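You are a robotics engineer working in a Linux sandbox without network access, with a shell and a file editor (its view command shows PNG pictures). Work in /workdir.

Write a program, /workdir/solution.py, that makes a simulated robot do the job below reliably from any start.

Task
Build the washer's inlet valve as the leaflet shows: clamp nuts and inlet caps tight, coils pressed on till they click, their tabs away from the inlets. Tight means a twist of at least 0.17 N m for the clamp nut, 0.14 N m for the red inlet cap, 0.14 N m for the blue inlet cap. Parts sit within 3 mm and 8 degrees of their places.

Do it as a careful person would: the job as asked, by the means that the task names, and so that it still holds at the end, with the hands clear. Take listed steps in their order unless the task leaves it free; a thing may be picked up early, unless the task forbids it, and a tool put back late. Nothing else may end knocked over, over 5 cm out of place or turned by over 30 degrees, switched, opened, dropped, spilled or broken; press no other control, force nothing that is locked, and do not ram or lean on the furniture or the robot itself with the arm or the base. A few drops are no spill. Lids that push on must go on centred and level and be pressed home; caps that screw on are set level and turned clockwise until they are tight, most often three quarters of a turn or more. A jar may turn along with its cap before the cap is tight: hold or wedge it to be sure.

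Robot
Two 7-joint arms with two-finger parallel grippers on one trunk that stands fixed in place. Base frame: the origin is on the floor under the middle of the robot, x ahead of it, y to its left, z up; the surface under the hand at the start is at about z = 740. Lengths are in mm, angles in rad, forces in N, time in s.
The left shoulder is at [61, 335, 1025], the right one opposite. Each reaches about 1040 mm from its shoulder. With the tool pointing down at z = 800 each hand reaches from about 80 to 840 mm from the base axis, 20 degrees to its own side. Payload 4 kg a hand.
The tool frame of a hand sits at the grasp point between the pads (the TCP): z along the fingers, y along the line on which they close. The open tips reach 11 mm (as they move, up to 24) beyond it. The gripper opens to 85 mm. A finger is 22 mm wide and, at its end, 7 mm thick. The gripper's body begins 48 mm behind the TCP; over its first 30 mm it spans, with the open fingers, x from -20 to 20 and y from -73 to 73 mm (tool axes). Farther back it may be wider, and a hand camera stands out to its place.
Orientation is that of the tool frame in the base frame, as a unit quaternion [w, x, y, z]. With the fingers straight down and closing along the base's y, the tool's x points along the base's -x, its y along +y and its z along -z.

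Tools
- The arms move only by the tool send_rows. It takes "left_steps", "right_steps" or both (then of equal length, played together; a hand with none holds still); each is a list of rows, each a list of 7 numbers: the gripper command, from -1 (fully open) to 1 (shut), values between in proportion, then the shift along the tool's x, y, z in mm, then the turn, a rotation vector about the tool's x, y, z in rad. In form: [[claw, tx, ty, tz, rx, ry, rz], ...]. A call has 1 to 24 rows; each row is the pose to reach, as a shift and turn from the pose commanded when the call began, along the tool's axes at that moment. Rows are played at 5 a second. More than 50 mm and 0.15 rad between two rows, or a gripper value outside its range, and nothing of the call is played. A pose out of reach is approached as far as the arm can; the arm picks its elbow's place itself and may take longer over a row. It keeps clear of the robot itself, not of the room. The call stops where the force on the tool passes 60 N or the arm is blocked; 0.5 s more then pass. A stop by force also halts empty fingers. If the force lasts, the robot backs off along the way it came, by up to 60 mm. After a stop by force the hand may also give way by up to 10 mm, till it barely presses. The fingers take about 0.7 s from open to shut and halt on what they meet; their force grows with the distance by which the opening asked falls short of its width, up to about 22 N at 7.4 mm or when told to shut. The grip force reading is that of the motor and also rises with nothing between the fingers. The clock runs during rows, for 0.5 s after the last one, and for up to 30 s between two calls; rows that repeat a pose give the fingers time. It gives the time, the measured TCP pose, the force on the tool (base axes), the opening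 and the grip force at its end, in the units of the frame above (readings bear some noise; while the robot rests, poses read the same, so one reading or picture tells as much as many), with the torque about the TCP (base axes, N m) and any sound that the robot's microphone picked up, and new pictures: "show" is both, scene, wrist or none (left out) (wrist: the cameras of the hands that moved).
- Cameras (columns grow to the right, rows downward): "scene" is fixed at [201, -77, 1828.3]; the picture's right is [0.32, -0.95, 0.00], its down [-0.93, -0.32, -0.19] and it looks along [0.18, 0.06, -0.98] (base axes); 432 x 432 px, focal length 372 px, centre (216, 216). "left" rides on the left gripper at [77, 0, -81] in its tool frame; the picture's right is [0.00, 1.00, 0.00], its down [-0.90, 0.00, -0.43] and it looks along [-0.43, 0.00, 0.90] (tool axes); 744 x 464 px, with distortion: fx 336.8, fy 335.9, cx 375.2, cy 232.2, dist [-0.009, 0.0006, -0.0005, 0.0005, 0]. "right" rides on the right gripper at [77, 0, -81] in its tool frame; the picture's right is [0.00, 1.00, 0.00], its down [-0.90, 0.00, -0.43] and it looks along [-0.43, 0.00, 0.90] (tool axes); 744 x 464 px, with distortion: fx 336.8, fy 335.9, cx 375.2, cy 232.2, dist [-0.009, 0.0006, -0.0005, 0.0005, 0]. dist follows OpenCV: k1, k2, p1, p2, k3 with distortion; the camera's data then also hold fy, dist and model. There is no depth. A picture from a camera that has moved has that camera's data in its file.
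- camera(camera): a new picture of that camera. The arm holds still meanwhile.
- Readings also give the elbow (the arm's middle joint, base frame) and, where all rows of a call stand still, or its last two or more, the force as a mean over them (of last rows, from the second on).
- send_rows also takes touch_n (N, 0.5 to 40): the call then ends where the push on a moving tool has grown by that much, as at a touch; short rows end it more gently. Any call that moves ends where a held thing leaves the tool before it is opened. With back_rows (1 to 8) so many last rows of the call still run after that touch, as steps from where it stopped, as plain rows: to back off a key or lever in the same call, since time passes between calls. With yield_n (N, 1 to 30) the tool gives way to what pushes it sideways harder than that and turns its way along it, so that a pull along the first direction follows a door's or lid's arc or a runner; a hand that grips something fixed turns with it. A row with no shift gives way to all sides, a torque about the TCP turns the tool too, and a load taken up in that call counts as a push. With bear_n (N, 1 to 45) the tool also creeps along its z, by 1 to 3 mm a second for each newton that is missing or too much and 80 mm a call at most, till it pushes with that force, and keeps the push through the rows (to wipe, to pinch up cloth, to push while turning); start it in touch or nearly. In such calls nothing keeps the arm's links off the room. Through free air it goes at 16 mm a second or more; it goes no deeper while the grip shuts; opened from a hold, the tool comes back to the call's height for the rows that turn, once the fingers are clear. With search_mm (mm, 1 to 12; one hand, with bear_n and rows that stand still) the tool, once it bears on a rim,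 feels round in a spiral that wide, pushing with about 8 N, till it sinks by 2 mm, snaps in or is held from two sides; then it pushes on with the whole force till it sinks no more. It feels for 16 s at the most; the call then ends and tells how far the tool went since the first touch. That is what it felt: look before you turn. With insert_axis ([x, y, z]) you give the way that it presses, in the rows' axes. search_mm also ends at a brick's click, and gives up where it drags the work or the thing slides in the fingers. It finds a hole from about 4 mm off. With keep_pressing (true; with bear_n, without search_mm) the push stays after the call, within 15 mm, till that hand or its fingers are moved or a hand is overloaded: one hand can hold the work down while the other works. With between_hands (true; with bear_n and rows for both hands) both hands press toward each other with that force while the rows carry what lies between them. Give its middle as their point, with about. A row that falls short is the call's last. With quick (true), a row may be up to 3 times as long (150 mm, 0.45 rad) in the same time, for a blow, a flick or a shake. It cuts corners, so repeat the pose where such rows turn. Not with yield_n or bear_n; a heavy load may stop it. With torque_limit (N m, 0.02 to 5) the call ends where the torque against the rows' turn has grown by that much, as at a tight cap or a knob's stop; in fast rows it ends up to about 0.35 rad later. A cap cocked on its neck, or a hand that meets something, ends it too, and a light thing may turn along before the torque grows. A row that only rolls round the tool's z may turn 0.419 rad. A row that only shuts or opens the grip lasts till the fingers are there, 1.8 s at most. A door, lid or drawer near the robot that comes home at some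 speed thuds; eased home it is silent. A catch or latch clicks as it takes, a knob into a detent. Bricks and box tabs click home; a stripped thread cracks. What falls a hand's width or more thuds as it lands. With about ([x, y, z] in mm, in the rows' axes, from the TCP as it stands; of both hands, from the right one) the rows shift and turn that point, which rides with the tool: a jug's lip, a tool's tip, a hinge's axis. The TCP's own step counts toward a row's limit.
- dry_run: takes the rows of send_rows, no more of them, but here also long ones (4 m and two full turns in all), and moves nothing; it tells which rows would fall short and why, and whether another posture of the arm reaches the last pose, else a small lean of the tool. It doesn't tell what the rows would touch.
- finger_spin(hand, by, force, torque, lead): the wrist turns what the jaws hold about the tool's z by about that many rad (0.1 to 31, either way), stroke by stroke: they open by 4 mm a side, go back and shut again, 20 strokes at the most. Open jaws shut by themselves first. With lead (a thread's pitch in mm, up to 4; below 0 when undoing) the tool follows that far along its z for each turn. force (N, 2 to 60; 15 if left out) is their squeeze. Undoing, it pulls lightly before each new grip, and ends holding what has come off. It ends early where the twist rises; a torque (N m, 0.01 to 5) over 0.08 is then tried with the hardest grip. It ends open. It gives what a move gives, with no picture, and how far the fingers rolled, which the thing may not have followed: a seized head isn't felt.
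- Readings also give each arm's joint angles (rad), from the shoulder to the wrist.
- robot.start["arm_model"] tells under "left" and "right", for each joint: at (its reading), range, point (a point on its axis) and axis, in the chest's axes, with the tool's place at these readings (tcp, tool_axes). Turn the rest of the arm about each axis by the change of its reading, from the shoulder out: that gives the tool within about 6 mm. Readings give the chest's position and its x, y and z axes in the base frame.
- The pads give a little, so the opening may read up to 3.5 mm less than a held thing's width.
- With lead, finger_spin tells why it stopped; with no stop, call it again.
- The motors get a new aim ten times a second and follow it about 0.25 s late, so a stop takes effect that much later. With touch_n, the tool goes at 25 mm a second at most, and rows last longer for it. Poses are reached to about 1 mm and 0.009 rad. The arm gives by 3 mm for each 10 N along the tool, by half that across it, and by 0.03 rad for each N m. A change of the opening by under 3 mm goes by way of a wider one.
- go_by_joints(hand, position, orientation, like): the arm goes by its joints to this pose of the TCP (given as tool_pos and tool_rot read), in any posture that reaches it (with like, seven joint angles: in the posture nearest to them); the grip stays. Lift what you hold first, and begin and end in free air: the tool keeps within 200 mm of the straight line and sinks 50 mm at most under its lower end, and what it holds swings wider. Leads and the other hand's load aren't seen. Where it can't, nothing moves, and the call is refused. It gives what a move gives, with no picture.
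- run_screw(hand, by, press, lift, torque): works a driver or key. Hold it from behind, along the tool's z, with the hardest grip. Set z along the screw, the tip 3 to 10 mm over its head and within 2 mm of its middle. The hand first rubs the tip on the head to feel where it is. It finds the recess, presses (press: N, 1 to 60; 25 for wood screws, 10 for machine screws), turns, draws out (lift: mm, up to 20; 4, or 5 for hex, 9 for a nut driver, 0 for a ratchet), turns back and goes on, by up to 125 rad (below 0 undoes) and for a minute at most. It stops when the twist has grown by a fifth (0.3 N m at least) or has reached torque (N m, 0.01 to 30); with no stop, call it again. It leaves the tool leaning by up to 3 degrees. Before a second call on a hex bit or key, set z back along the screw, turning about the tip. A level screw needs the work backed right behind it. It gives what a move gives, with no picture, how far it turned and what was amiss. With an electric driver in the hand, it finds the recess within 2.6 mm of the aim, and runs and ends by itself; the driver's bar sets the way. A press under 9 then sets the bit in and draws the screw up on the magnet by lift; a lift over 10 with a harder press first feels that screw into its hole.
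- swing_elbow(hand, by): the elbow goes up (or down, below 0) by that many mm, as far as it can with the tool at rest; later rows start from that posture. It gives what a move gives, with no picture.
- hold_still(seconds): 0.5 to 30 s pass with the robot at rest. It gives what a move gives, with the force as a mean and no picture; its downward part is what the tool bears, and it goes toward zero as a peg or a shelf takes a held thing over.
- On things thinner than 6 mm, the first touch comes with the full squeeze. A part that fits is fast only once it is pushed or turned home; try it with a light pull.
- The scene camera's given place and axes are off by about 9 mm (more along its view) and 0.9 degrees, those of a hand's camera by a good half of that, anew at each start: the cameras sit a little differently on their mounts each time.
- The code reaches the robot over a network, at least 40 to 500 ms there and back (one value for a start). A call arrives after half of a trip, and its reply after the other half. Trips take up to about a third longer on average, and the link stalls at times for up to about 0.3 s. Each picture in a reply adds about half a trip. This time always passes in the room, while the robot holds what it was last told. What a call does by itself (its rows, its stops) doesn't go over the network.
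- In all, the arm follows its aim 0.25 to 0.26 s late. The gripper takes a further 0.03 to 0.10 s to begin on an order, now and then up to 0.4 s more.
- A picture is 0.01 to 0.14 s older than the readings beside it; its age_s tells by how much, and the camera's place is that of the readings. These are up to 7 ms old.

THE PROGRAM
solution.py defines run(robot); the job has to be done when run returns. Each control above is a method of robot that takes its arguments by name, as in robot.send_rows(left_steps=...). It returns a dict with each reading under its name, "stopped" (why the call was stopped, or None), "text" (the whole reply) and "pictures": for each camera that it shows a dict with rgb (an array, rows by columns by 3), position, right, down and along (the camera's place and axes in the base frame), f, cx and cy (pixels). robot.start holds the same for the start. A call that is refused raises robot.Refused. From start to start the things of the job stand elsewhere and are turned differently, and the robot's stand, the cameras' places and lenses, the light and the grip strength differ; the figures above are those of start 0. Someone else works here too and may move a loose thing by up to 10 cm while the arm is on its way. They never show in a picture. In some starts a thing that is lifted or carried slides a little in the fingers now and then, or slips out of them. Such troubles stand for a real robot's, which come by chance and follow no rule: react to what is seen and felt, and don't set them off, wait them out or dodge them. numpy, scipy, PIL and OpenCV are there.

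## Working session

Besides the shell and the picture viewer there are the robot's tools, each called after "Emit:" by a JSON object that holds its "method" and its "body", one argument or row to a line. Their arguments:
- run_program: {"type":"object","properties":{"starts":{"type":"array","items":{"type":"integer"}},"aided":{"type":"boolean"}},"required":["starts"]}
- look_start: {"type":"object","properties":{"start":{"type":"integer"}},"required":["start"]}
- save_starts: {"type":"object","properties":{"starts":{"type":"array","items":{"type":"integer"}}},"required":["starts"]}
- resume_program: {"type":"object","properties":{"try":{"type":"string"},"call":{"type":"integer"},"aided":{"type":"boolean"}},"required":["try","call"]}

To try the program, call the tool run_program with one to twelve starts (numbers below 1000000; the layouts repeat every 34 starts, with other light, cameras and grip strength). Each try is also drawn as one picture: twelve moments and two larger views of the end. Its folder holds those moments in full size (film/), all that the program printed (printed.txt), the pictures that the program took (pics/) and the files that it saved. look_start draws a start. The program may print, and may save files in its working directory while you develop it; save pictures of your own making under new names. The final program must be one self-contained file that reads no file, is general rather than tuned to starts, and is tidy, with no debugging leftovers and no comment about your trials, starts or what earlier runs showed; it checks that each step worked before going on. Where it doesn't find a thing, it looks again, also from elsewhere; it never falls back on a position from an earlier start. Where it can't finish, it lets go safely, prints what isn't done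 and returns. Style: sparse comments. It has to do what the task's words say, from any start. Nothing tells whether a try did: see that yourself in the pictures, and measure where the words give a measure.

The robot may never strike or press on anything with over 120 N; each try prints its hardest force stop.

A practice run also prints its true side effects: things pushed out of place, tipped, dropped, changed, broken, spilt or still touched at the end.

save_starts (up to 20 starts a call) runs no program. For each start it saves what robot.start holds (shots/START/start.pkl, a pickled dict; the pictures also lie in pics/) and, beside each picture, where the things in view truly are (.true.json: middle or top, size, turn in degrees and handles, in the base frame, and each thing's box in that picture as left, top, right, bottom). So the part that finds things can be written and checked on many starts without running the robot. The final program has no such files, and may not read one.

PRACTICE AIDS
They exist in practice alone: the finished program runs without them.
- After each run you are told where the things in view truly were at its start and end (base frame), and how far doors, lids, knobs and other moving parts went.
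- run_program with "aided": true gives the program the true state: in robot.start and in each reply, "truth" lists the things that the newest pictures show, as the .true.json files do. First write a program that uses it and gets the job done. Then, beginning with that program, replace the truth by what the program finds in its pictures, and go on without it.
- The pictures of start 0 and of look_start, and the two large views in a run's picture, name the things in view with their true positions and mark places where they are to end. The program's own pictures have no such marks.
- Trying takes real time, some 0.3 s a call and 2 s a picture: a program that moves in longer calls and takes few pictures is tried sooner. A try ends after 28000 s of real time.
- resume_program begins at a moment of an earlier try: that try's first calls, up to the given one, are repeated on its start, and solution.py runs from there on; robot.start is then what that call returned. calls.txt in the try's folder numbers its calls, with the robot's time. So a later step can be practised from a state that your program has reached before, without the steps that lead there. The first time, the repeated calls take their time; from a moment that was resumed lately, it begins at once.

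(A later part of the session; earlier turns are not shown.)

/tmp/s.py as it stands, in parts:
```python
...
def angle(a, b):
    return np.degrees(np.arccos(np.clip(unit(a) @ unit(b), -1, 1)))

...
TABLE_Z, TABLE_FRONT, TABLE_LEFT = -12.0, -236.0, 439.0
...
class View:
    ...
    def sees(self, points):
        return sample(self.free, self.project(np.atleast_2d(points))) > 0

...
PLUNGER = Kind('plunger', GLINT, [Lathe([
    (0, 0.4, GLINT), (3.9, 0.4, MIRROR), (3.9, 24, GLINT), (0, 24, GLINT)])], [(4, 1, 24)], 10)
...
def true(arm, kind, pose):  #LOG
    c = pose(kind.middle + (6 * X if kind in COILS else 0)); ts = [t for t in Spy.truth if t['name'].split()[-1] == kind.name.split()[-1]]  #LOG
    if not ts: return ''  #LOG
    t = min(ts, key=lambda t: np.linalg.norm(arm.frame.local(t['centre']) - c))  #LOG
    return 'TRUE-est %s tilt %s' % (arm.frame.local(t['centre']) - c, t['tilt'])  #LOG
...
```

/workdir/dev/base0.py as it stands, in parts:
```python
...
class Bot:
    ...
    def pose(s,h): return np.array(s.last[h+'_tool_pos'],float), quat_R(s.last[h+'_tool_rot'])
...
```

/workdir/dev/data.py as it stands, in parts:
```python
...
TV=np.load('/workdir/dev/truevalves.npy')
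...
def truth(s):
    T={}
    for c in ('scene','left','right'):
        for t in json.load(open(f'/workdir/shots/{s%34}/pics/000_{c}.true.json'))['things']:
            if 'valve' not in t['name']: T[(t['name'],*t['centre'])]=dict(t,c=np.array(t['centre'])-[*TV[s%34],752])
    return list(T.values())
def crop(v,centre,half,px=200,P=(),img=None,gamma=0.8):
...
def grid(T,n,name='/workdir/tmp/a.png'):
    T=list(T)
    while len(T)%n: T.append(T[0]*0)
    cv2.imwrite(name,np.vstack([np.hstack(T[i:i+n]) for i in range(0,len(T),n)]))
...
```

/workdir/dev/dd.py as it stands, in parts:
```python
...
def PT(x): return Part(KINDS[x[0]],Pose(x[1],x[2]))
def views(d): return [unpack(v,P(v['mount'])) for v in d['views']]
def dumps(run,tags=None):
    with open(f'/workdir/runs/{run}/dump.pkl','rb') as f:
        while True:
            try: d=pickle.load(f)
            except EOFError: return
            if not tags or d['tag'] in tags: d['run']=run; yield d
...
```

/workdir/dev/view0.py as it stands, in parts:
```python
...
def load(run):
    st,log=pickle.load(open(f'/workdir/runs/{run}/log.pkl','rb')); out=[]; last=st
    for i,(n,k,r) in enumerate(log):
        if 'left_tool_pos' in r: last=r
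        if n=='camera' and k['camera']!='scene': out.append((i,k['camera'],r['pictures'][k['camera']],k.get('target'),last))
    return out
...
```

```bash
cd /workdir/dev && cat job.py; cat build.sh dd.py lg.sh
```

```text
from plan import *  #DEV


# ---------------------------------------------------------------- the work place

MAT_HEIGHT = 752.0


class Bench:
    """The two arms, what they know of the table, and how they get about and look at it."""

    def __init__(self, robot):
        self.robot, self.arms = robot, [Arm(robot, name) for name in ('left', 'right')]
        self.loose, self.fitted, self.bumps, self.surveys = [], [], [], 0
        self.leaflet, self.fixed = None, fixed_heights(None)

    def others(self, part=None):
        return [other for other in self.loose + self.fitted if other is not part]

    def room(self, without=None):
        heights = self.fixed.copy()
        for part in self.others(without):
            stamp(heights, part.kind.solids, part.pose, part.kind.radius + part.kind.middle[2] + 2)
        for spot in self.bumps:
            stamp(heights, [Box((-25, 25), (-25, 25), (0, 30), WHITE)], Pose(spot), 30)
        return Room(heights)

    def park(self, arm):
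        goal = Pose(arm.frame.local([340, arm.side * 470, 1060]), facing(arm.side * 90))
        if np.linalg.norm(arm.pose.p - goal.p) > 25:
            route = self.room().route(arm, goal)
            if not route:
                arm.go(arm.pose.moved(Z * max(0, 200 - arm.pose.p[2])), 20)
            arm.play(route or arm.path(arm.pose, goal))
        arm.straighten()

    def travel(self, arm, goals, load=()):
        """Takes an arm to the first of some poses that it finds a way to, and gives that one."""
        self.park(self.arms[arm is self.arms[0]])
        room = self.room()
        for goal in itertools.islice(goals, 12):
            route = room.route(arm, goal, load)
            if route:
                stop = arm.play(route)['stopped']
                if stop or np.linalg.norm(arm.pose.p - goal.p) > 20:
                    raise Setback(stop or 'the arm fell short')
                return goal
        raise Setback('the arm found no way there')

    def look_from(self, arm, goals):
        self.travel(arm, goals)
        return study(arm.look(), self.leaflet)

    def find_valve(self):
        """Finds the valve roughly and parks the arms. Gives each arm's last wide view."""
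        views = [arm.look(self.robot.start['pictures'][arm.name]) for arm in self.arms]
        for x, y, pitch in ((440, 170, 5), (520, 230, 0), (400, 130, 12), (None,) * 3):
            frame, score = find_valve(views, MAT_HEIGHT)
            log('valve', frame.p, score)  #LOG
            if score > 0.25:
                break
            if x is None:
                raise Setback('the valve is not to be seen')
            for arm in self.arms:
                arm.go(Pose((x, arm.side * y, 1060), facing(0, pitch)))
            views = [arm.look() for arm in self.arms]
        for arm in self.arms:
            arm.reframe(frame)
            arm.go(Pose(arm.frame.local([340, arm.side * 470, 1060]), facing(arm.side * 90)))
            arm.straighten()
        return views

    def calibrate(self, arm):
        """Looks at the valve from four sides, to learn where exactly it stands and how the camera sits."""
        views = []
        for distance in (215, 245, 200):
            poses = viewpoints(arm, self.room(), 25 * Z, [distance])
            for roll, pitch in ((50, -5), (130, 15), (220, -5), (300, 15)):
                self.travel(arm, sorted(poses, key=lambda pose: abs(arm.roll(pose) - roll) + abs(
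                    np.degrees(np.arcsin(-pose.R[2, 0])) - pitch)))
                views.append(arm.look())
            change, mount, fit = calibrate([arm.situate(view) for view in views], arm.mount, True)
            log('calibrate', arm.name, change.p, CAMERA.local(mount.p), fit)  #LOG
            if fit > 0.45:
                arm.reframe(change)
                arm.mount = mount
                return
        raise Setback('the valve does not look as it should')

    def get_bearings(self):
        views = self.find_valve()
        for arm in self.arms:
            self.calibrate(arm)
        for x in (-140, -60, -190, None):
            leaflet, score = find_leaflet([arm.situate(view) for arm, view in zip(self.arms, views)])
            log('leaflet', leaflet.p, heading(leaflet.R[:, 0]), score)  #LOG
            if score > 0.35 or x is None:
                break
            views = []
            for arm in self.arms:
                self.travel(arm, [Pose((x, arm.side * 110, z), facing(0, 8)) for z in (260, 200)])
                views.append(arm.look())
        self.leaflet, self.fixed = leaflet, fixed_heights(leaflet if score > 0.3 else None)

    def survey(self):
        """Looks over the whole table for the parts that are still loose."""
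        views, shift = [], self.surveys * 47 % 105
        for arm in self.arms[::-1]:
            arm.opening, room, seen = 85, self.room(), []
            for k in range(12):
                x, y = (60, -150, -45)[(k + self.surveys) % 3] - shift / 3, arm.side * (40 * k - 25)
                poses = [Pose((x - back, y, 225 + rise), facing(arm.side * 90, pitch)) @ Pose(-CAMERA.p)
                         for back in (0, 40, -40, 90) for rise in (0, 50) for pitch in (-15, 0, 15)]
                try:
                    self.travel(arm, (pose for pose in poses if arm.reaches(pose) and room.headroom(pose, 85) > 14))
                    seen.append(arm.look())
                except Setback:
                    continue
            views += [study(view, self.leaflet) for view in seen]
        self.surveys += 1
        wanted = {kind: sum(seat.kind is kind for seat in SEATS[len(self.fitted):]) for kind in KINDS}
        self.loose = [settled(part) for part in locate(views, wanted, self.fitted)]
        log('survey', len(views), len(self.loose), 'of', sum(wanted.values()), 'MB', resource.getrusage(0).ru_maxrss // 1000)  #LOG
        dump('survey', views, loose=self.loose, fitted=self.fitted, leaflet=self.leaflet)  #LOG

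    def nearest_arm(self, spot):
        return min(self.arms, key=lambda arm: np.linalg.norm(spot - arm.shoulder))

    def side_view(self, arm, spot, eyes, distances=(175, 205)):
        """A close view of a spot from a side that none of the given eyes has."""
        def cost(pose):
            eye = pose(CAMERA.p) - spot
            apart = min([angle(eye, other - spot) for other in eyes] + [50])
            return (abs(angle(eye, Z) - 40) / 10 - apart / 5 + np.linalg.norm(eye) / 30 + arm.effort(pose)
                    + abs(arm.roll(pose) - arm.roll(arm.pose)) / 90)
        return self.look_from(arm, sorted(viewpoints(arm, self.room(), spot, distances), key=cost))

    def measure(self, part, views):
        """Replaces a loose part by what close views show of it; None if the last of them shows it gone."""
        kind, views = part.kind, [covered(view, self.others(part)) for view in views]
        size = (150, 208) if kind is PLATE else ()
        site, last = Site(views, part.centre, *size), Site(views[-1:], part.centre, *size)
        if not last.views:
            return None
        if kind is PLATE:
            found = site.judge(kind, centred(kind, *site.polish(kind, part.centre, part.pose.R, (1, 1, 1, 0.4, 2, 0.4))[1:]))
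        else:
            found = site.search(kind)
        still = last.judge(kind, found.pose, ()).fit
        log('measure', tell(found), 'last', still, 'shift', found.centre - part.centre, true(self.arms[0], kind, found.pose))  #LOG
        dump('measure', views, part=part, found=found, others=self.others(part), leaflet=self.leaflet)  #LOG
        if min(found.fit, 1.5 * still) < (0.1 if kind is PLUNGER else 0.2):
            return None
        self.loose[self.loose.index(part)] = settled(found)
        return found

    def seek(self, kind, spot):
        """Looks around a spot for a part that has gone astray."""
        arm, views = self.nearest_arm(spot), []
        arm.opening = 85
        for _ in range(3):
            views.append(self.side_view(arm, spot, [view.pose.p for view in views], (250, 290)))
        found = [settled(part) for part in locate(views, {kind: 1}, self.others())]
        log('seek', *map(tell, found))  #LOG
        dump('seek', views, kind=kind, others=self.others(), leaflet=self.leaflet)  #LOG
        self.loose += found


# ---------------------------------------------------------------- the job

def squared(kind, held):
    """A part's pose in the hand as the closed pads force it."""
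    a = held.R[:, 0] if kind is PLATE else held.axis
    b = np.sign(a[1]) * Y if kind is PLATE else unit(a * [1, 0, 1])
    return centred(kind, held(kind.middle) * [1, 0, 1], turn(np.cross(a, b)) @ held.R)


def lower(arm, tool, entry):
    """Lowers the tool toward a pose, slowly from the height of entry, till it touches. Gives the height that is left."""
    arm.settle(Pose((*tool.p[:2], arm.pose.p[2]), tool.R))
    if not arm.go(tool.moved((entry + 4) * Z), 4, touch_n=3)['stopped']:
        arm.settle(tool.moved((entry + 4) * Z))
        arm.go(tool.moved(-5 * Z), 1.5, touch_n=3)
    return arm.pose.p[2] - tool.p[2]


def press(arm, tool, force, **options):
    """Presses down for as long as the tool sinks. Gives the height that is left to a pose."""
    for _ in range(5):
        before = arm.pose.p[2]
        arm.play([arm.pose] * 6, bear_n=force, **options)
        left = arm.pose.p[2] - tool.p[2]
        log('press', force, options, arm.pose.p - tool.p, 'F', arm.force, arm.heard)  #LOG
        if left < 1.2 or before - arm.pose.p[2] < 1.5 or 'snap' in arm.heard:
            break
    return left


def push_home(arm, kind, tool):
    """Presses the held part the rest of its way, feeling for the hole if it stays on a rim. Tells if it is home."""
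    if kind not in COILS:
        return press(arm, tool, 5) < 1.5 or press(arm, tool, 6, search_mm=2.5) < 2.4
    if 'snap' not in arm.heard and press(arm, tool, 5) > 8:
        press(arm, tool, 7, search_mm=2.5)
    for force in (10, 15):
        if 'snap' not in arm.heard and arm.pose.p[2] < tool.p[2] + 8:
            press(arm, tool, force)
    return 'snap' in arm.heard


def ease(arm):
    for _ in range(3):
        if arm.force[2] > 2:
            arm.go(arm.pose.moved(0.4 * (arm.force[2] - 1) * Z))


class Job(Bench):
    """Fits the parts one after the other, and mends what goes wrong on the way."""

    def __init__(self, robot):
        super().__init__(robot)
        self.holding, self.astray, self.at_seat = None, None, False

    def hover(self, move):
        room = self.room()
        poses = [move.tool.moved(height * way_up(move.tool)) for height in range(55, 140, 8)]
        return next((pose for pose in poses if room.headroom(pose, move.opening) > 14), poses[-1])

    def approach(self, part, seat):
        """Looks at a part from several sides, ending over it. Gives it as seen, and the move that takes it."""
        views, arm = [], None
        for _ in range(5):
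            move = best_move(self.arms, self.room(part), part, seat)
            hover = move and self.hover(move)
            if not move and views or move and move.arm is arm and np.linalg.norm(
                    hover.p - arm.pose.p) < 15 and np.linalg.norm(turn_between(hover.R, arm.pose.R)) < 0.3:
                return part, move
            arm = move.arm if move else self.nearest_arm(part.centre)
            arm.opening = 85
            sure = move and angle(part.pose.axis, Z) < 1 and (part.lead > 25 or part.kind in (PLATE, PLUNGER))
            while len(views) < (1 if sure else 2):
                eyes = [view.pose.p for view in views] + ([hover(CAMERA.p)] if move else [])
                views.append(self.side_view(arm, part.centre, eyes, (250, 280) if part.kind is PLATE else (175, 205)))
            if move:
                arm.opening = move.opening
                views.append(self.look_from(arm, [hover]))
            part = self.measure(part, views) or self.lose(part, 'is no longer where it was seen')
        raise Setback(f'there is no steady view of the {part.kind.name}')

    def lose(self, part, why):
        self.loose, self.holding, self.astray = [other for other in self.loose if other is not part], None, part
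        raise Setback(f'the {part.kind.name} {why}')

    def grasp(self, move, lift=24):
        arm, part, up = move.arm, move.part, way_up(move.tool)
        arm.opening = move.opening
        arm.go(self.hover(move), 10)
        for height, step in ((28, 5), (0, 3)):
            if arm.go(move.tool.moved(height * up), step, touch_n=4)['stopped']:
                if np.linalg.norm(arm.pose.p - move.tool.p) > 1.5:
                    self.lose(part, 'is not clear for the fingers')
                arm.go(arm.pose.moved(up))
        arm.grip(0)
        log('grasp', arm.name, 'gap', arm.gap, 'of', move.width, 'err', arm.pose.p - move.tool.p, 'lean %.0f' % angle(arm.pose.axis, -Z), 'F', arm.force, 'rest', move.rest)  #LOG
        if abs(arm.gap - move.width) > 3.5:
            arm.grip(move.opening)
            self.lose(part, 'was not caught as meant')
        move.held = squared(part.kind, arm.pose.inverse() @ part.pose)
        self.loose, self.holding = [other for other in self.loose if other is not part], move
        arm.go(arm.pose.moved(lift * up), 6)
        self.check_hold()

    def check_hold(self):
        move = self.holding
        if move.arm.gap < move.width - 3.5:
            self.lose(Part(move.part.kind, move.arm.pose @ move.held), 'slipped out of the fingers')

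    def carry(self, goals):
        """Takes the held part to one of some poses, and looks there how it sits in the fingers."""
        move = self.holding
        arm, kind = move.arm, move.part.kind
        goal = self.travel(arm, goals, [move.held(kind.skin[::3])])
        view = arm.look()
        self.check_hold()
        held, share = in_hand(view, kind, move.held)
        log('held', kind.name, 'share', share, 'shift', held(kind.middle) - move.held(kind.middle), np.degrees(turn_between(move.held.R, held.R)), 'gap', arm.gap, true(arm, kind, view.tool @ held))  #LOG
        dump('held', [view], kind=kind, held=move.held, frame=arm.frame, fitted=self.fitted)  #LOG
        if share > 0.3:
            move.held = held
        if kind in COILS and move.rest is None:
            yaw, share = tab_turn(view, kind, view.tool @ move.held)
            log('tab', yaw, share)  #LOG
            move.held = move.held @ Pose(R=spin(yaw * (share > 0.25)))
        return goal

    def let_go(self, arm, opening):
        ease(arm)
        if opening > arm.gap + 2:
            arm.grip(opening)
        self.holding = None
        arm.go(arm.pose.moved(60 * way_up(arm.pose)), 6)

    def set_down(self, seat=None):
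        """Puts the held part on a free spot of the mat."""
        move = self.holding
        arm, kind = move.arm, move.part.kind
        move.rest, self.at_seat = move.rest or 0, False
        over = self.carry(tool.moved(62 * Z) for tool in good_rests(self.arms, self.room(), move, seat))
        spot = Pose(over(move.held(kind.middle)) * [1, 1, 0], spin(heading(over.R[:, 1]) - 90))
        left = lower(arm, spot @ resting(kind, move.held, move.rest), 4)
        log('set down', kind.name, 'left', left, (arm.pose @ move.held).p)  #LOG
        self.check_hold()
        if left > 7:
            self.bumps.append(spot.p)
            raise Setback('something is in the way on the mat')
        self.loose.append(settled(Part(kind, arm.pose.moved(-left * Z) @ move.held, fit=1.0)))
        self.let_go(arm, breadth(kind, move.held) + 9)

    def make_way(self, part):
        """Moves a neighbour aside that may be in the fingers' way."""
        def apart(other):
            return np.linalg.norm(part.pose(part.kind.skin) - other.centre, axis=1).min()
        for other in sorted((other for other in self.loose if other is not part and apart(other) < 70), key=apart)[:2]:
            move = self.approach(other, None)[1]
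            if move:
                self.grasp(move)
                return self.set_down()
        raise Setback(f'there is no hold on the {part.kind.name}')

    def fetch(self, seat):
        """Takes a loose part for a seat from above, standing it on its foot first if need be."""
        if self.astray:
            part, self.astray = self.astray, None
            self.seek(part.kind, part.centre * [1, 1, 0])
        if not any(part.kind is seat.kind for part in self.loose):
            self.survey()
        for _ in range(8):
            parts = [part for part in self.loose if part.kind is seat.kind]
            if not parts:
                raise Setback(f'no {seat.kind.name} is to be seen')
            part, move = self.approach(min(parts, key=lambda part: (
                np.linalg.norm(part.centre - seat.centre) + 2 * angle(part.pose.axis, Z) - 2000 * min(part.fit, 0.2))), seat)
            if not move:
                self.make_way(part)
                continue
            self.grasp(move)
            if move.rest is None:
                return
            self.set_down(seat)
        raise Setback(f'the {seat.kind.name} does not stay on its foot')

    def insert(self, seat):
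        """Brings the held part home on its seat, or to where its thread takes."""
        move = self.holding
        arm, kind, room = move.arm, seat.kind, self.room()
        aim = seat.pose.moved(THREADS[kind][1] * Z) if kind in THREADS else seat.pose
        entry = max(0, -room.above(aim(kind.skin), 4))
        rise = max(entry + 14, 14 - room.above(aim(kind.skin), 16))
        goals = [tool.moved(aim.p - seat.pose.p + rise * Z) for _, tool in seat_tools(arm, room, seat, move.held, move.width)]
        self.at_seat = True
        for each in self.arms:
            each.heard = ''
        for _ in range(3):
            goals = [self.carry(goals)]
            yaw = heading((arm.pose @ move.held).R[:, 0])
            yaw = yaw if kind.turned else 180 * round(yaw / 180) if kind is PLATE else 0
            tool = aim @ Pose(R=spin(yaw)) @ move.held.inverse()
            lower(arm, tool, entry)
            log('touch', kind.name, arm.pose.p - tool.p, 'entry', entry, 'F', arm.force, arm.heard)  #LOG
            self.check_hold()
            home = push_home(arm, kind, tool)
            self.check_hold()
            if home:
                return
            arm.go(arm.pose.moved((tool.p[2] + rise - arm.pose.p[2]) * Z), 3)
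        raise Setback(f'the {kind.name} does not go home')

    def screw(self, seat, height):
        """Turns the held nut or cap down from this height, and undoes it if it jams early. Tells if it is tight."""
        arm, width, (lead, _, torque) = self.holding.arm, self.holding.width, THREADS[seat.kind]
        home = seat.pose(top_holds(seat.kind)[0][1].p)
        needed, total, self.holding = 2 * np.pi * max(height, 0.1) / lead, 0.0, None

        def square_up():
            arm.settle(Pose(home + height * max(0, 1 - total / needed) * Z, facing(lean_and_yaw(arm.pose.R)[1])))
        if angle(arm.pose.axis, -Z) > 2.5:
            ease(arm)
            arm.grip(width + 10)
            square_up()
        for by in [2.5] + [14] * 9:
            rolled, stop = arm.twist(by, lead, force=15, torque=torque + 0.07)
            total += rolled
            log('spin', arm.pose.p - home, rolled, 'total', total, arm.gap, arm.force)  #LOG
            slipped = re.search(r'about ([\d.]*\d) N m', stop)
            if 'torque asked for' in stop or slipped and float(slipped[1]) > torque + 0.03:
                jammed = (needed - total) * lead / (2 * np.pi) > 2
                while jammed and total > -3 and arm.gap > width + 3:
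                    total -= max(2, arm.twist(-total - 4, -lead, force=25)[0])
                return not jammed
            if total > 1.5 * needed + 10:
                break
            square_up()
        return False

    def looks_home(self, arm, seat):
        kind, view = seat.kind, arm.look()
        screens = [(VALVE, Pose())] + [(part.kind.solids, part.pose) for part in self.fitted]
        pose, share = refine(kind, seat.pose, [view], (4, 3, 2), screens, firmness=(1, 1, 1e3, 30, 30, 1e6))
        log('verify', kind.name, 'share', share, pose.p - seat.pose.p, tab_turn(view, kind, pose, screens) if kind in COILS else '', true(arm, kind, seat.pose))  #LOG
        dump('verify', [view], seat=seat, frame=arm.frame, fitted=self.fitted)  #LOG
        return share > (0.75 if kind in (PLUNGER, GUIDE, SCREEN) else 0.58) and np.linalg.norm(pose.p - seat.pose.p) < 2

    def feel(self, seat):
        """Feels with shut fingers how far over its seat a part stands; None if it is not there."""
        kind = seat.kind
        aside = (24 if kind is PLATE else 18 if kind in COILS else 0) * (Y if seat.centre[1] < 0 else -Y)
        tool = Pose(seat.pose(2 * kind.middle) + aside + tip_reach(0) * Z, facing(180))
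        arm = min(self.arms, key=lambda arm: (not arm.reaches(tool), np.linalg.norm(arm.pose.p - tool.p)))
        arm.opening = 0
        self.travel(arm, [tool.moved(50 * Z)])
        arm.grip(0)
        excess = lower(arm, tool, 8)
        log('feel', kind.name, excess)  #LOG
        arm.go(tool.moved(60 * Z), 10)
        return excess if excess > -2.2 else None

    def retake(self, seat, height, lift):
        """Takes hold of a part that was left over its seat."""
        part = Part(seat.kind, seat.pose.moved(height * Z))
        move = direct_move(self.arms, self.room(), part, seat) or self.lose(part, 'gives the fingers no hold')
        self.astray, move.arm.opening = None, move.opening
        self.travel(move.arm, [self.hover(move)])
        self.grasp(move, lift)

    def fit(self, seat):
        """One try at a step of the leaflet, from wherever the last one ended."""
        kind, height = seat.kind, self.feel(seat) if self.at_seat else None
        takes = THREADS[kind][1] if kind in THREADS else 0
        if height is None:
            self.at_seat = False
            self.fetch(seat)
        elif takes and height < takes + 1.8:
            self.retake(seat, height, 0)
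            press(self.holding.arm, self.holding.tool, 5)
        elif height > 1.8 or kind in COILS and not any('snap' in arm.heard for arm in self.arms):
            self.retake(seat, height, 24)
            height = None
        else:
            return
        arm, width = self.holding.arm, self.holding.width
        if height is None:
            self.insert(seat)
        tight = not takes or self.screw(seat, takes if height is None else min(height, takes))
        self.let_go(arm, width + 7)
        if not tight:
            self.lose(seat, 'did not get tight')
        if not self.looks_home(arm, seat):
            height = self.feel(seat)
            if height is None or height > 1.8:
                self.lose(seat, 'did not stay on its seat')
        elif seat.centre[1] > 1 or kind is PLATE: self.feel(seat)  #LOG

    def recover(self):
        """Frees the hands after a setback."""
        for arm in self.arms:
            if arm.pose.p[2] < 130:
                arm.go(arm.pose.moved(way_up(arm.pose) * min(60, 130 - arm.pose.p[2])), 8)
        with contextlib.suppress(Setback):
            if self.holding:
                self.check_hold()
        if self.holding:
            self.set_down()

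    def build(self):
        self.get_bearings()
        self.survey()
        for seat in SEATS:
            log('== seat', len(self.fitted), seat.kind.name)  #LOG
            self.astray, self.at_seat = None, False
            for attempt in range(9):
                try:
                    if attempt:
                        self.recover()
                    if attempt in (4, 7):
                        self.survey()
                    self.fit(seat)
                    self.fitted.append(seat)
                    break
                except (Setback, self.robot.Refused) as trouble:
                    log('SETBACK', trouble)  #LOG
                    print(f'Setback with the {seat.kind.name}: {trouble}')
            else:
                return

    def leave(self):
        """Puts down what is still held, and takes both hands away."""
        troubles = Setback, self.robot.Refused
        with contextlib.suppress(*troubles):
            self.recover()
        with contextlib.suppress(*troubles):
            if self.holding:
                arm = self.holding.arm
                arm.go(arm.pose.moved(-arm.pose.p[2] * Z), 4, touch_n=3)
                self.let_go(arm, arm.gap + 10)
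        for arm in self.arms:
            with contextlib.suppress(*troubles):
                self.park(arm)


def run(robot):
    robot = Spy(robot)  #LOG
    job = Job(robot)
    try:
        job.build()
    except (Setback, robot.Refused) as trouble:
        print(f'Stopped: {trouble}')
    job.leave()
    left = [seat.kind.name for seat in SEATS[len(job.fitted):]]
    print('Not done: ' + ', '.join(left) if left else 'The valve is built.')
    log('end', time.process_time(), 'MB', resource.getrusage(0).ru_maxrss // 1000)  #LOG
#!/bin/bash
# ./build.sh [final]
cd /workdir/dev; pat='#DEV'; [ "$1" = final ] && pat='#DEV\|#LOG'
for f in geom shapes view parts clues arm room plan log job; do grep -v "$pat" $f.py; echo; done | cat -s > /tmp/s.py
python3 - <<'P'
import re
s=open('/tmp/s.py').read()
s=re.sub(r'\n+(?=(def |class |@functools|# -----))',lambda m:'\n\n\n',s)
s=re.sub(r'(@functools[^\n]*)\n\n\n',r'\1\n',s)
s=re.sub(r'(# -----[^\n]*)\n\n\n',r'\1\n\n',s)
open('/workdir/solution.py','w').write(s.rstrip()+'\n')
P
cd /workdir; python3 -c "import solution" && wc -l solution.py
from data import *
from plan import *
def P(x): return Pose(*x)
def PT(x): return Part(KINDS[x[0]],Pose(x[1],x[2]))
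def views(d): return [unpack(v,P(v['mount'])) for v in d['views']]
def dumps(run,tags=None):
    with open(f'/workdir/runs/{run}/dump.pkl','rb') as f:
        while True:
            try: d=pickle.load(f)
            except EOFError: return
            if not tags or d['tag'] in tags: d['run']=run; yield d
def runs(prefix): return sorted(os.path.basename(d) for d in glob.glob(f'/workdir/runs/{prefix}_*') if os.path.exists(d+'/dump.pkl'))
def over(v,kind,pose,half=28,px=300,step=1.5): return crop(v,pose(kind.middle),half,px,pose(outline(kind.solids,pose.local(v.pose.p),step)[0]))
#!/bin/bash
# lg.sh run pattern [maxbytes] [width]
grep -E -- "$2" /workdir/runs/$1/log.txt | sed 's/\[ /[/g; s/\. / /g; s/\.\]/]/g; s/ \]/]/g; s/-0\([] ]\)/0\1/g; s/; the commanded pose.*one//; s/TRUE-est/T/; s/ None$//' | cut -c1-${4:-150} | head -c ${3:-4000}
```

```bash
cd /workdir/dev && cat data.py tz.py ti.py ev.sh; ls /workdir/shots | tr '\n' ' '; ls /workdir/runs | tr '\n' ' '; df -h /workdir | tail -1
```

```text
import os; os.environ['OMP_NUM_THREADS']=os.environ['OPENBLAS_NUM_THREADS']='1'
from room import *
import pickle,glob,json,time,sys
np.set_printoptions(precision=2,suppress=True,linewidth=200)
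RUNS={int(d.split('start')[1]):d for d in sorted(glob.glob('/workdir/runs/01[23]_start*'))}
TV=np.load('/workdir/dev/truevalves.npy')
def unpack(d,mount):
    v=View.__new__(View); v.rgb=cv2.imdecode(d['png'],1); v.f,v.c,v.gap=d['f'],d['c'],d['gap']; v.size=v.rgb.shape[1::-1]
    return v.place(Pose(*d['tool']),mount)
def survey(s,cal=True):
    L=pickle.load(open(RUNS[s]+'/survey.pkl','rb')); out={}
    C=pickle.load(open('/workdir/dev/cal2.pkl','rb')) if cal else None
    for h,d in L.items():
        m=Pose(*d['mount']); f=Pose(*d['frame']); V=[unpack(x,m) for x in d['views']]
        if cal:
            ch,m=C[s,h]; f=f@ch
            for v in V: v.place(ch.inverse()@v.tool,m)
        out[h]=(f,m,V)
    return out
def truth(s):
    T={}
    for c in ('scene','left','right'):
        for t in json.load(open(f'/workdir/shots/{s%34}/pics/000_{c}.true.json'))['things']:
            if 'valve' not in t['name']: T[(t['name'],*t['centre'])]=dict(t,c=np.array(t['centre'])-[*TV[s%34],752])
    return list(T.values())
def crop(v,centre,half,px=200,P=(),img=None,gamma=0.8):
    u=v.project(np.array(centre,float)); s=px/(2*half*v.f[0]/v.pose.local(centre)[2])
    A=np.array([[1/s,0,u[0]-px/2/s],[0,1/s,u[1]-px/2/s]])
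    im=cv2.warpAffine(v.rgb[...,::-1] if img is None else img,A,(px,px),flags=cv2.INTER_CUBIC|cv2.WARP_INVERSE_MAP)
    im=(255*(im/255.)**gamma).astype('uint8')
    if im.ndim==2: im=np.dstack([im]*3)
    if len(P):
        for q in (v.project(P)-u)*s+px/2:
            if abs(q).max()<2*px: cv2.circle(im,tuple(int(x*16) for x in q),10,(255,0,255),-1,cv2.LINE_AA,4)
    return np.ascontiguousarray(im[::-1,::-1])
def grid(T,n,name='/workdir/tmp/a.png'):
    T=list(T)
    while len(T)%n: T.append(T[0]*0)
    cv2.imwrite(name,np.vstack([np.hstack(T[i:i+n]) for i in range(0,len(T),n)]))
def kind_of(name):
    import parts as P
    n=name.split()
    if 'coil' in n: return {'red':P.RED_COIL,'green':P.GREEN_COIL,'blue':P.BLUE_COIL}[n[0]]
    if 'cap' in n: return {'red':P.RED_CAP,'blue':P.BLUE_CAP}[n[0]]
    return {'diaphragm':P.DIAPHRAGM,'plunger':P.PLUNGER,'guide':P.GUIDE,'plate':P.PLATE,'nut':P.NUT,'screen':P.SCREEN}[n[-1]]
def true_pose(t):
    k=kind_of(t['name']); R=spin(t['yaw']+(90 if 'coil' in k.name else 90 if 'plate' in k.name else 0))
    return Pose([*t['c'][:2],t['foot_top_z'][0]-752],R)@Pose((-6 if 'coil' in k.name else 0,0,0))
LF=pickle.load(open('/workdir/dev/leaf.pkl','rb'))
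from dd import *
T=[]
def add(run,call,n=2,half=40):
    for d in dumps(run,['measure']):
        if d['call']==call:
            p=PT(d['found'])
            for v in views(d)[-n:]: T.append(over(v,p.kind,p.pose,half,280,2.5))
for a in sys.argv[1:]:
    r,c,*n=a.split(':'); add(r,int(c),*map(int,n))
grid(T,4)
from dd import *
w=lambda a:(a+180)%360-180
for r in runs(sys.argv[1]):
  for d in dumps(r,['held']):
    k=KINDS[d['kind']]; h=P(d['held']); v=views(d)[0]; t0=time.time()
    q,s=in_hand(v,k,h); sh=q(k.middle)-h(k.middle); tl=np.degrees(turn_between(h.R,q.R))
    top=h.axis[2]<-.999
    out='%s %d %s %s sh %.1f %.1f tilt %.1f share %.2f'%(r[4:],d['call'],k.name,'' if top else 'side',sh[0],sh[2],abs(tl).max(),s)
    if k in COILS and top and h.R[0,0]>.5:
        t=[t for t in d['truth'] if t['name'].split()[0]==k.name.split()[0] and 'coil' in t['name']]
        y,s2=tab_turn(v,k,v.tool@q); print(out,'tab %.1f share %.2f'%(y,s2),'true',t and '%.1f'%w(t[0]['yaw']+90-heading((v.tool@q).R[:,0])))
    elif abs(sh).max()>.8 or abs(tl).max()>.5 or s<.6: print(out)
print(time.time()-t0)
#!/bin/bash
python3 t3.py $1 > /tmp/o1 2>&1 & python3 t3.py $2 > /tmp/o2 2>&1; wait; cat /tmp/o1 /tmp/o2 | sed 's/  */ /g; s/\. / /g; s/\.\]/]/g' | head -c ${3:-5500}
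0 1 10 11 12 13 14 15 16 17 18 19 2 20 21 22 23 24 25 26 27 28 29 3 30 31 32 33 4 5 6 7 8 9 003_start0 004_start0 005_start0 006_start1 006_start19 006_start4 006_start6 007_start0 008_start11 009_start11 010_start11 011_start11 012_start11 012_start17 013_start1 013_start16 013_start19 013_start2 013_start21 013_start25 013_start28 013_start33 013_start4 013_start6 013_start7 013_start8 014_start0 014_start11 014_start19 014_start4 015_start0 016_start1 016_start10 016_start11 016_start2 016_start3 016_start5 016_start6 016_start7 016_start8 016_start9 017_start1 017_start3 /dev/vda        252G  4.0G   78G   5% /
```

```bash
cd /workdir/dev && ls /workdir/shots/3 /workdir/shots/3/pics; python3 -c "
import json
t=json.load(open('/workdir/shots/3/pics/000_scene.true.json'))
t=t if isinstance(t,list) else t.get('things',t)
for x in t: print(str(x)[:260])
"
```

```text
/workdir/shots/3:
pics
start.pkl

/workdir/shots/3/pics:
000_left.json
000_left.png
000_left.true.json
000_right.json
000_right.png
000_right.true.json
000_scene.json
000_scene.png
000_scene.true.json
{'name': 'rubber diaphragm', 'centre': [493.0, 275.0, 758.0], 'size': [24.0, 24.0, 12.0], 'yaw': 148.0, 'tilt': 0, 'foot_top_z': [752.0, 764.0], 'box': [148, 303, 165, 317]}
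{'name': 'steel plunger', 'centre': [464.0, 339.0, 764.0], 'size': [8.0, 8.0, 25.0], 'yaw': -177.0, 'tilt': 0, 'foot_top_z': [752.0, 777.0], 'box': [136, 316, 142, 335]}
{'name': 'plunger guide', 'centre': [734.0, 283.0, 762.0], 'size': [33.0, 33.0, 44.0], 'yaw': -115.0, 'tilt': 0, 'foot_top_z': [740.0, 784.0], 'box': [42, 264, 62, 293]}
{'name': 'rubber diaphragm', 'centre': [680.0, 262.0, 758.0], 'size': [24.0, 24.0, 12.0], 'yaw': 86.0, 'tilt': 0, 'foot_top_z': [752.0, 764.0], 'box': [74, 277, 89, 288]}
{'name': 'steel plunger', 'centre': [359.0, 276.0, 752.0], 'size': [8.0, 8.0, 25.0], 'yaw': 160.0, 'tilt': 0, 'foot_top_z': [740.0, 765.0], 'box': [227, 328, 233, 347]}
{'name': 'plunger guide', 'centre': [563.0, 411.0, 752.0], 'size': [33.0, 33.0, 44.0], 'yaw': -14.0, 'tilt': 107, 'foot_top_z': [724.0, 780.0], 'box': [33, 314, 70, 347]}
{'name': 'rubber diaphragm', 'centre': [491.0, 231.0, 758.0], 'size': [24.0, 24.0, 12.0], 'yaw': -169.0, 'tilt': 0, 'foot_top_z': [752.0, 764.0], 'box': [169, 295, 185, 308]}
{'name': 'steel plunger', 'centre': [524.0, 229.0, 764.0], 'size': [8.0, 8.0, 25.0], 'yaw': -25.0, 'tilt': 0, 'foot_top_z': [752.0, 777.0], 'box': [159, 284, 165, 301]}
{'name': 'plunger guide', 'centre': [684.0, 216.0, 774.0], 'size': [33.0, 33.0, 44.0], 'yaw': 74.0, 'tilt': 0, 'foot_top_z': [752.0, 796.0], 'box': [91, 254, 111, 281]}
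{'name': 'retainer plate', 'centre': [440.0, 10.0, 758.0], 'size': [216.0, 41.0, 12.0], 'yaw': -90.0, 'tilt': 0, 'foot_top_z': [752.0, 764.0], 'box': [236, 252, 318, 294]}
{'name': 'filter screen', 'centre': [701.0, -225.0, 752.0], 'size': [23.0, 23.0, 25.0], 'yaw': 159.0, 'tilt': 0, 'foot_top_z': [740.0, 765.0]}
{'name': 'filter screen', 'centre': [588.0, -144.0, 764.0], 'size': [23.0, 23.0, 25.0], 'yaw': 82.0, 'tilt': 0, 'foot_top_z': [752.0, 777.0], 'box': [252, 232, 263, 243]}
{'name': 'red solenoid coil', 'centre': [604.0, -403.0, 753.0], 'size': [30.0, 42.0, 27.0], 'yaw': 122.0, 'tilt': 0, 'foot_top_z': [740.0, 767.0], 'box': [298, 214, 315, 227]}
{'name': 'green solenoid coil', 'centre': [495.0, -194.0, 765.0], 'size': [30.0, 42.0, 27.0], 'yaw': -30.0, 'tilt': 0, 'foot_top_z': [752.0, 779.0], 'box': [297, 231, 316, 246]}
{'name': 'blue solenoid coil', 'centre': [366.0, -301.0, 753.0], 'size': [30.0, 42.0, 27.0], 'yaw': 98.0, 'tilt': 90, 'foot_top_z': [730.0, 775.0], 'box': [374, 235, 390, 250]}
{'name': 'clamp nut', 'centre': [735.0, -316.0, 750.0], 'size': [25.0, 25.0, 20.0], 'yaw': -4.0, 'tilt': 0, 'foot_top_z': [740.0, 760.0], 'box': [241, 217, 251, 226]}
```

```bash
cd /workdir/dev && cat > tq.py <<'E'
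from data import *
print(TV.shape, TV[3])
import inspect
rows=[]
for s in range(34):
    for t in truth(s):
        rows.append((s,t['name'],*t['c'],t['tilt']))
print(len(rows))
for key,lab in ((lambda r:r[2],'minx'),(lambda r:-r[2],'maxx'),(lambda r:r[3],'miny'),(lambda r:-r[3],'maxy')):
    print(lab,[ (r[0],r[1].split()[-1],round(r[2]),round(r[3]),r[5]) for r in sorted(rows,key=key)[:9]])
E
python3 tq.py
```

```text
(34, 2) [586.  10.]
544
minx [(14, 'coil', -230, -144, 72), (3, 'plunger', -227, 266, 0), (15, 'plunger', -225, 65, 0), (9, 'diaphragm', -223, 225, 0), (33, 'diaphragm', -222, 111, 0), (15, 'diaphragm', -221, 13, 0), (3, 'coil', -220, -311, 90), (7, 'nut', -220, -360, 0), (17, 'coil', -220, -254, 25)]
maxx [(30, 'diaphragm', 168, 287, 0), (28, 'guide', 160, 147, 107), (7, 'guide', 159, 137, 107), (12, 'coil', 151, -248, 0), (28, 'plunger', 150, 205, 0), (3, 'nut', 149, -326, 0), (9, 'plunger', 149, 118, 0), (3, 'guide', 148, 273, 0), (24, 'coil', 147, -246, 0)]
miny [(3, 'coil', 18, -413, 0), (13, 'screen', -79, -410, 0), (17, 'screen', 61, -406, 0), (20, 'screen', -132, -406, 0), (27, 'coil', -11, -406, 0), (24, 'screen', -41, -401, 0), (23, 'coil', 74, -399, 0), (24, 'nut', 59, -397, 0), (9, 'screen', -85, -395, 0)]
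maxy [(0, 'diaphragm', -80, 416, 0), (19, 'guide', 33, 410, 0), (27, 'guide', -79, 410, 107), (19, 'guide', -95, 409, 107), (7, 'diaphragm', -107, 408, 0), (1, 'plunger', 28, 406, 0), (14, 'guide', -126, 406, 107), (30, 'diaphragm', -172, 406, 0), (8, 'diaphragm', -199, 405, 0)]
```

```bash
cd /workdir/dev && cat > tq.py <<'E'
from dd import *
T=[]
for r in ('016_start8','016_start10','016_start3','016_start7'):
    d=next(dumps(r,['survey'])); V=views(d)
    L=[PT(x) for x in d['loose']]
    print(r,[(p.centre.round(),round(angle(p.pose.axis,Z))) for p in L if p.kind is PLUNGER])
    c=min([p for p in L if p.kind is PLUNGER],key=lambda p:p.centre[0]).centre
    V=sorted([v for v in V if v.sees(c)[0]],key=lambda v:np.linalg.norm(v.pose.p-c))[:4]
    line=np.c_[np.full(40,TABLE_FRONT),c[1]+np.linspace(-60,60,40),np.full(40,TABLE_Z)]
    for v in V: T.append(crop(v,c,60,300,line[::3]))
    while len(T)%4: T.append(T[0]*0)
grid(T,4)
E
python3 tq.py
```

```text
016_start8 [(array([ 21., 317.,  12.]), 0), (array([ -9., 168.,  12.]), 0), (array([-237., -477.,  -11.]), 89)]
016_start10 [(array([-212., -101.,   -0.]), 0), (array([-236., -403.,  -10.]), 89), (array([-11., 296.,  12.]), 0)]
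016_start3 [(array([-123.,  329.,   12.]), 0), (array([-63., 219.,  12.]), 0), (array([-43., 122.,  14.]), 90)]
016_start7 [(array([  3., 320.,  12.]), 0), (array([135., 328.,  -0.]), 0), (array([112.,  70.,  -0.]), 0)]
```

View /workdir/tmp/a.png

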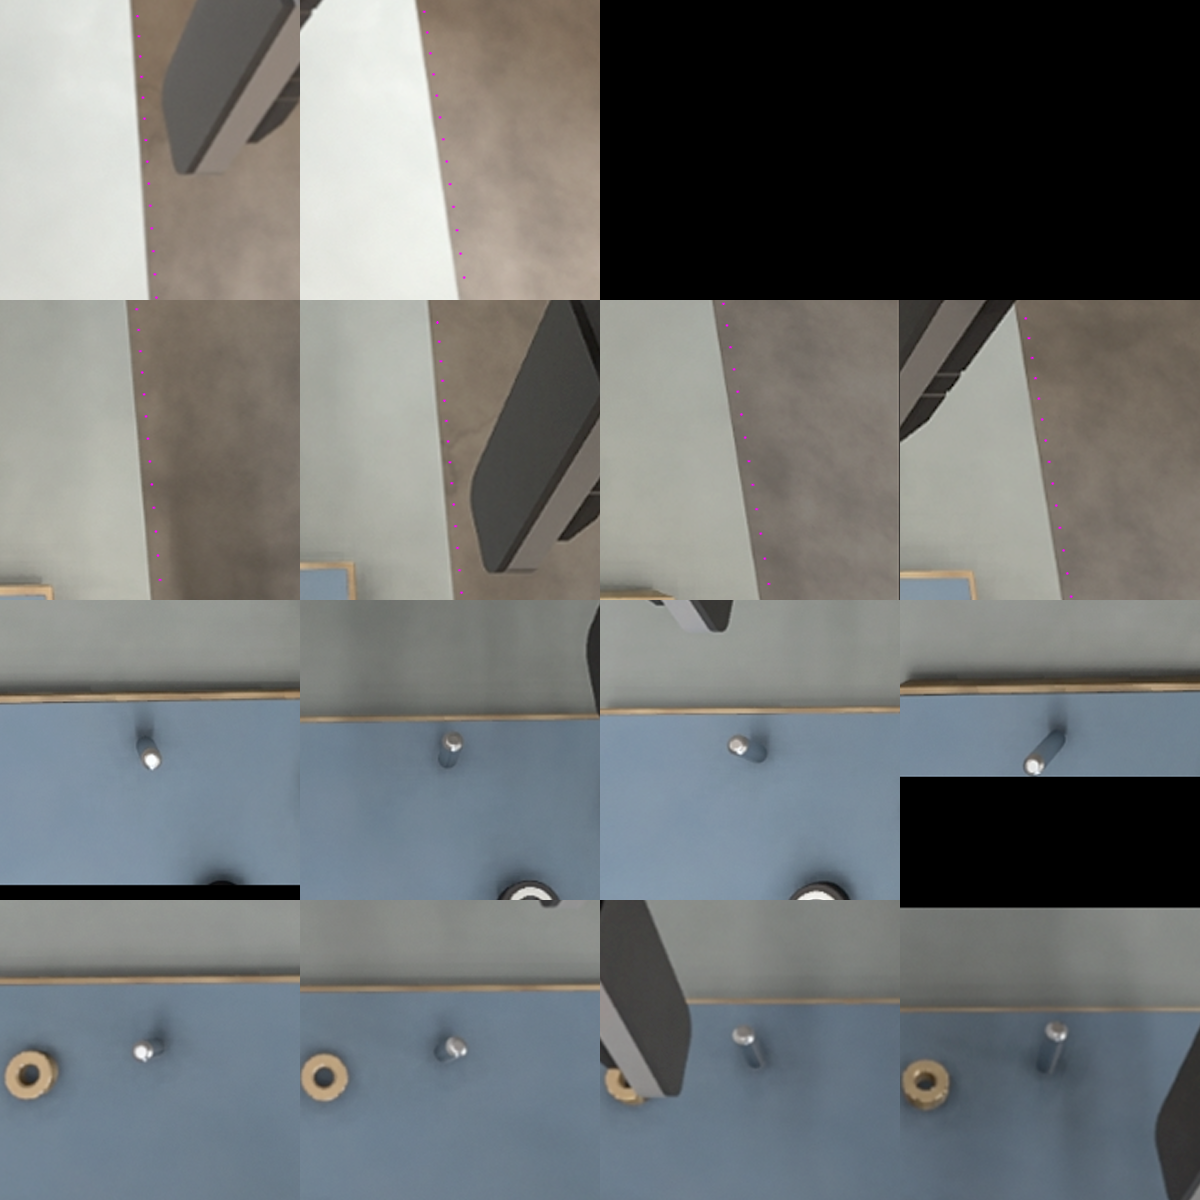

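```bash
cd /workdir/dev && cat > tq.py <<'E'
from dd import *
for s in (3,8,10):
    print(s,[(t['c'].round(),t['tilt']) for t in truth(s) if 'plunger' in t['name'] and 'guide' not in t['name']])
E
python3 tq.py; ./lg.sh 016_start3 'SETBACK|survey|== seat [3-6]|seek' 1500; cat t3.py
```

```text
3 [(array([-122.,  329.,   12.]), 0), (array([-227.,  266.,    0.]), 0), (array([-62., 219.,  12.]), 0)]
8 [(array([ -8., 168.,  12.]), 0), (array([ 23., 317.,  12.]), 0), (array([-185.,  358.,    0.]), 0)]
10 [(array([ -7., 296.,  12.]), 0), (array([ 99., 243.,  12.]), 0), (array([-213., -100.,    0.]), 0)]
106 131 survey 24 19 of 19 MB 291
188 287 SETBACK the diaphragm was not caught as meant
199 304 seek diaphragm [-160.4 254.2 5.9] tilt 0 sc 713 fit 0.59 lead 263
228 348 == seat 3 plunger
269 409 == seat 4 plunger
295 449 == seat 5 plunger
305 465 SETBACK the plunger is no longer where it was seen
315 481 seek plunger [19.4 122.2 10.8] tilt 86 sc 96 fit 0.29 lead 3
321 493 SETBACK there is no hold on the plunger
328 505 SETBACK the plunger is no longer where it was seen
339 523 seek plunger [23.2 122.3 10.3] tilt 88 sc 106 fit 0.32 lead 3
345 534 SETBACK there is no hold on the plunger
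422 613 survey 24 14 of 14 MB 291
450 686 == seat 6 plunger guide
810 1646 SETBACK the arm found no way there
823 1661 SETBACK the arm found no way there
836 1676 SETBACK the arm found no way there
849 1691 SETBACK the arm found no way there
926 1768 survey 24 5 of 5 MB 291
946 1816 SETBACK the blue coil was not caught as meant
957 1834 seek blue coil [-229.1 -299.9 4.9] tilt 72 sc 290 fit 0.31 lead 2
978 1858 SETBACK the arm found no way there
992 1878 SETBACK the arm found no way there
1070 1956 survey 24 5 of 5 MB 291
1084 2000 SETBACK the blue coil is no longer where it was seen
1095 2018 seek blue coil [-223.8 -304.4 3.7] tilt 85 sc 554 fit 0.50 lead 189
1118 2061 SETBACK the blue coil was not caught as meant
from t2 import *
import clues
def report(s,found,rej=True):
    T=truth(s); out=[]
    for p in found:
        c=p.pose(p.kind.middle+(6*X if 'coil' in p.kind.name else 0)); tilt=angle(p.pose.axis,Z)
        ts=[t for t in T if kind_of(t['name']) is p.kind]; t=min(ts,key=lambda t:np.linalg.norm(t['c']-c)) if ts else None
        d=np.linalg.norm(t['c']-c) if t else 99
        if d<15: T.remove(t)
        bad=d<15 and (d>2.5 or abs(tilt-t['tilt'])>6) and not(p.kind is PLUNGER and abs(180-tilt-t['tilt'])<6 and d<2.5)
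        if bad or (d>=15 and (p.fit<.5 or p.lead<40 or not('cap' in p.kind.name or 'nut' in p.kind.name))) or p.fit<.22 or (p.lead<30 and p.kind not in(PLATE,PLUNGER)): out.append('%s%s %s tilt %.0f/%s d %.1f sc %.0f fit %.2f lead %.0f'%('!! ' if bad else '?? ' if d>=15 and 'cap' not in p.kind.name and 'nut' not in p.kind.name else '',p.kind.name,c.round(),tilt,t['tilt'] if d<15 else '-',min(d,99),p.score,p.fit,p.lead))
    out+=['!! MISSED %s %s %s'%(t['name'],t['c'].round(),t['tilt']) for t in T]
    if rej:
        r=[p for p in clues.REJECTS if p not in found and all(np.linalg.norm(p.centre-q.centre)>15 for q in found)]
        out.append('false: '+', '.join('%s %s %.0f %.2f'%(p.kind.name,p.centre[:2].round(),p.score,p.fit) for p in sorted(r,key=lambda p:-p.score)[:2]))
    return out
if __name__=='__main__':
  for s in map(int,sys.argv[1:]):
    V=studied(s); t=time.time(); clues.REJECTS.clear()
    found=locate(V,{k:sum(q.kind is k for q in SEATS) for k in KINDS}); pickle.dump([(KINDS.index(p.kind),p.pose,p.score,p.fit) for p in found],open(f'../tmp/found{s}.pkl','wb'))
    print('==',s,len(found),'%.0fs'%(time.time()-t)); print('\n'.join(report(s,found)),flush=True)
```

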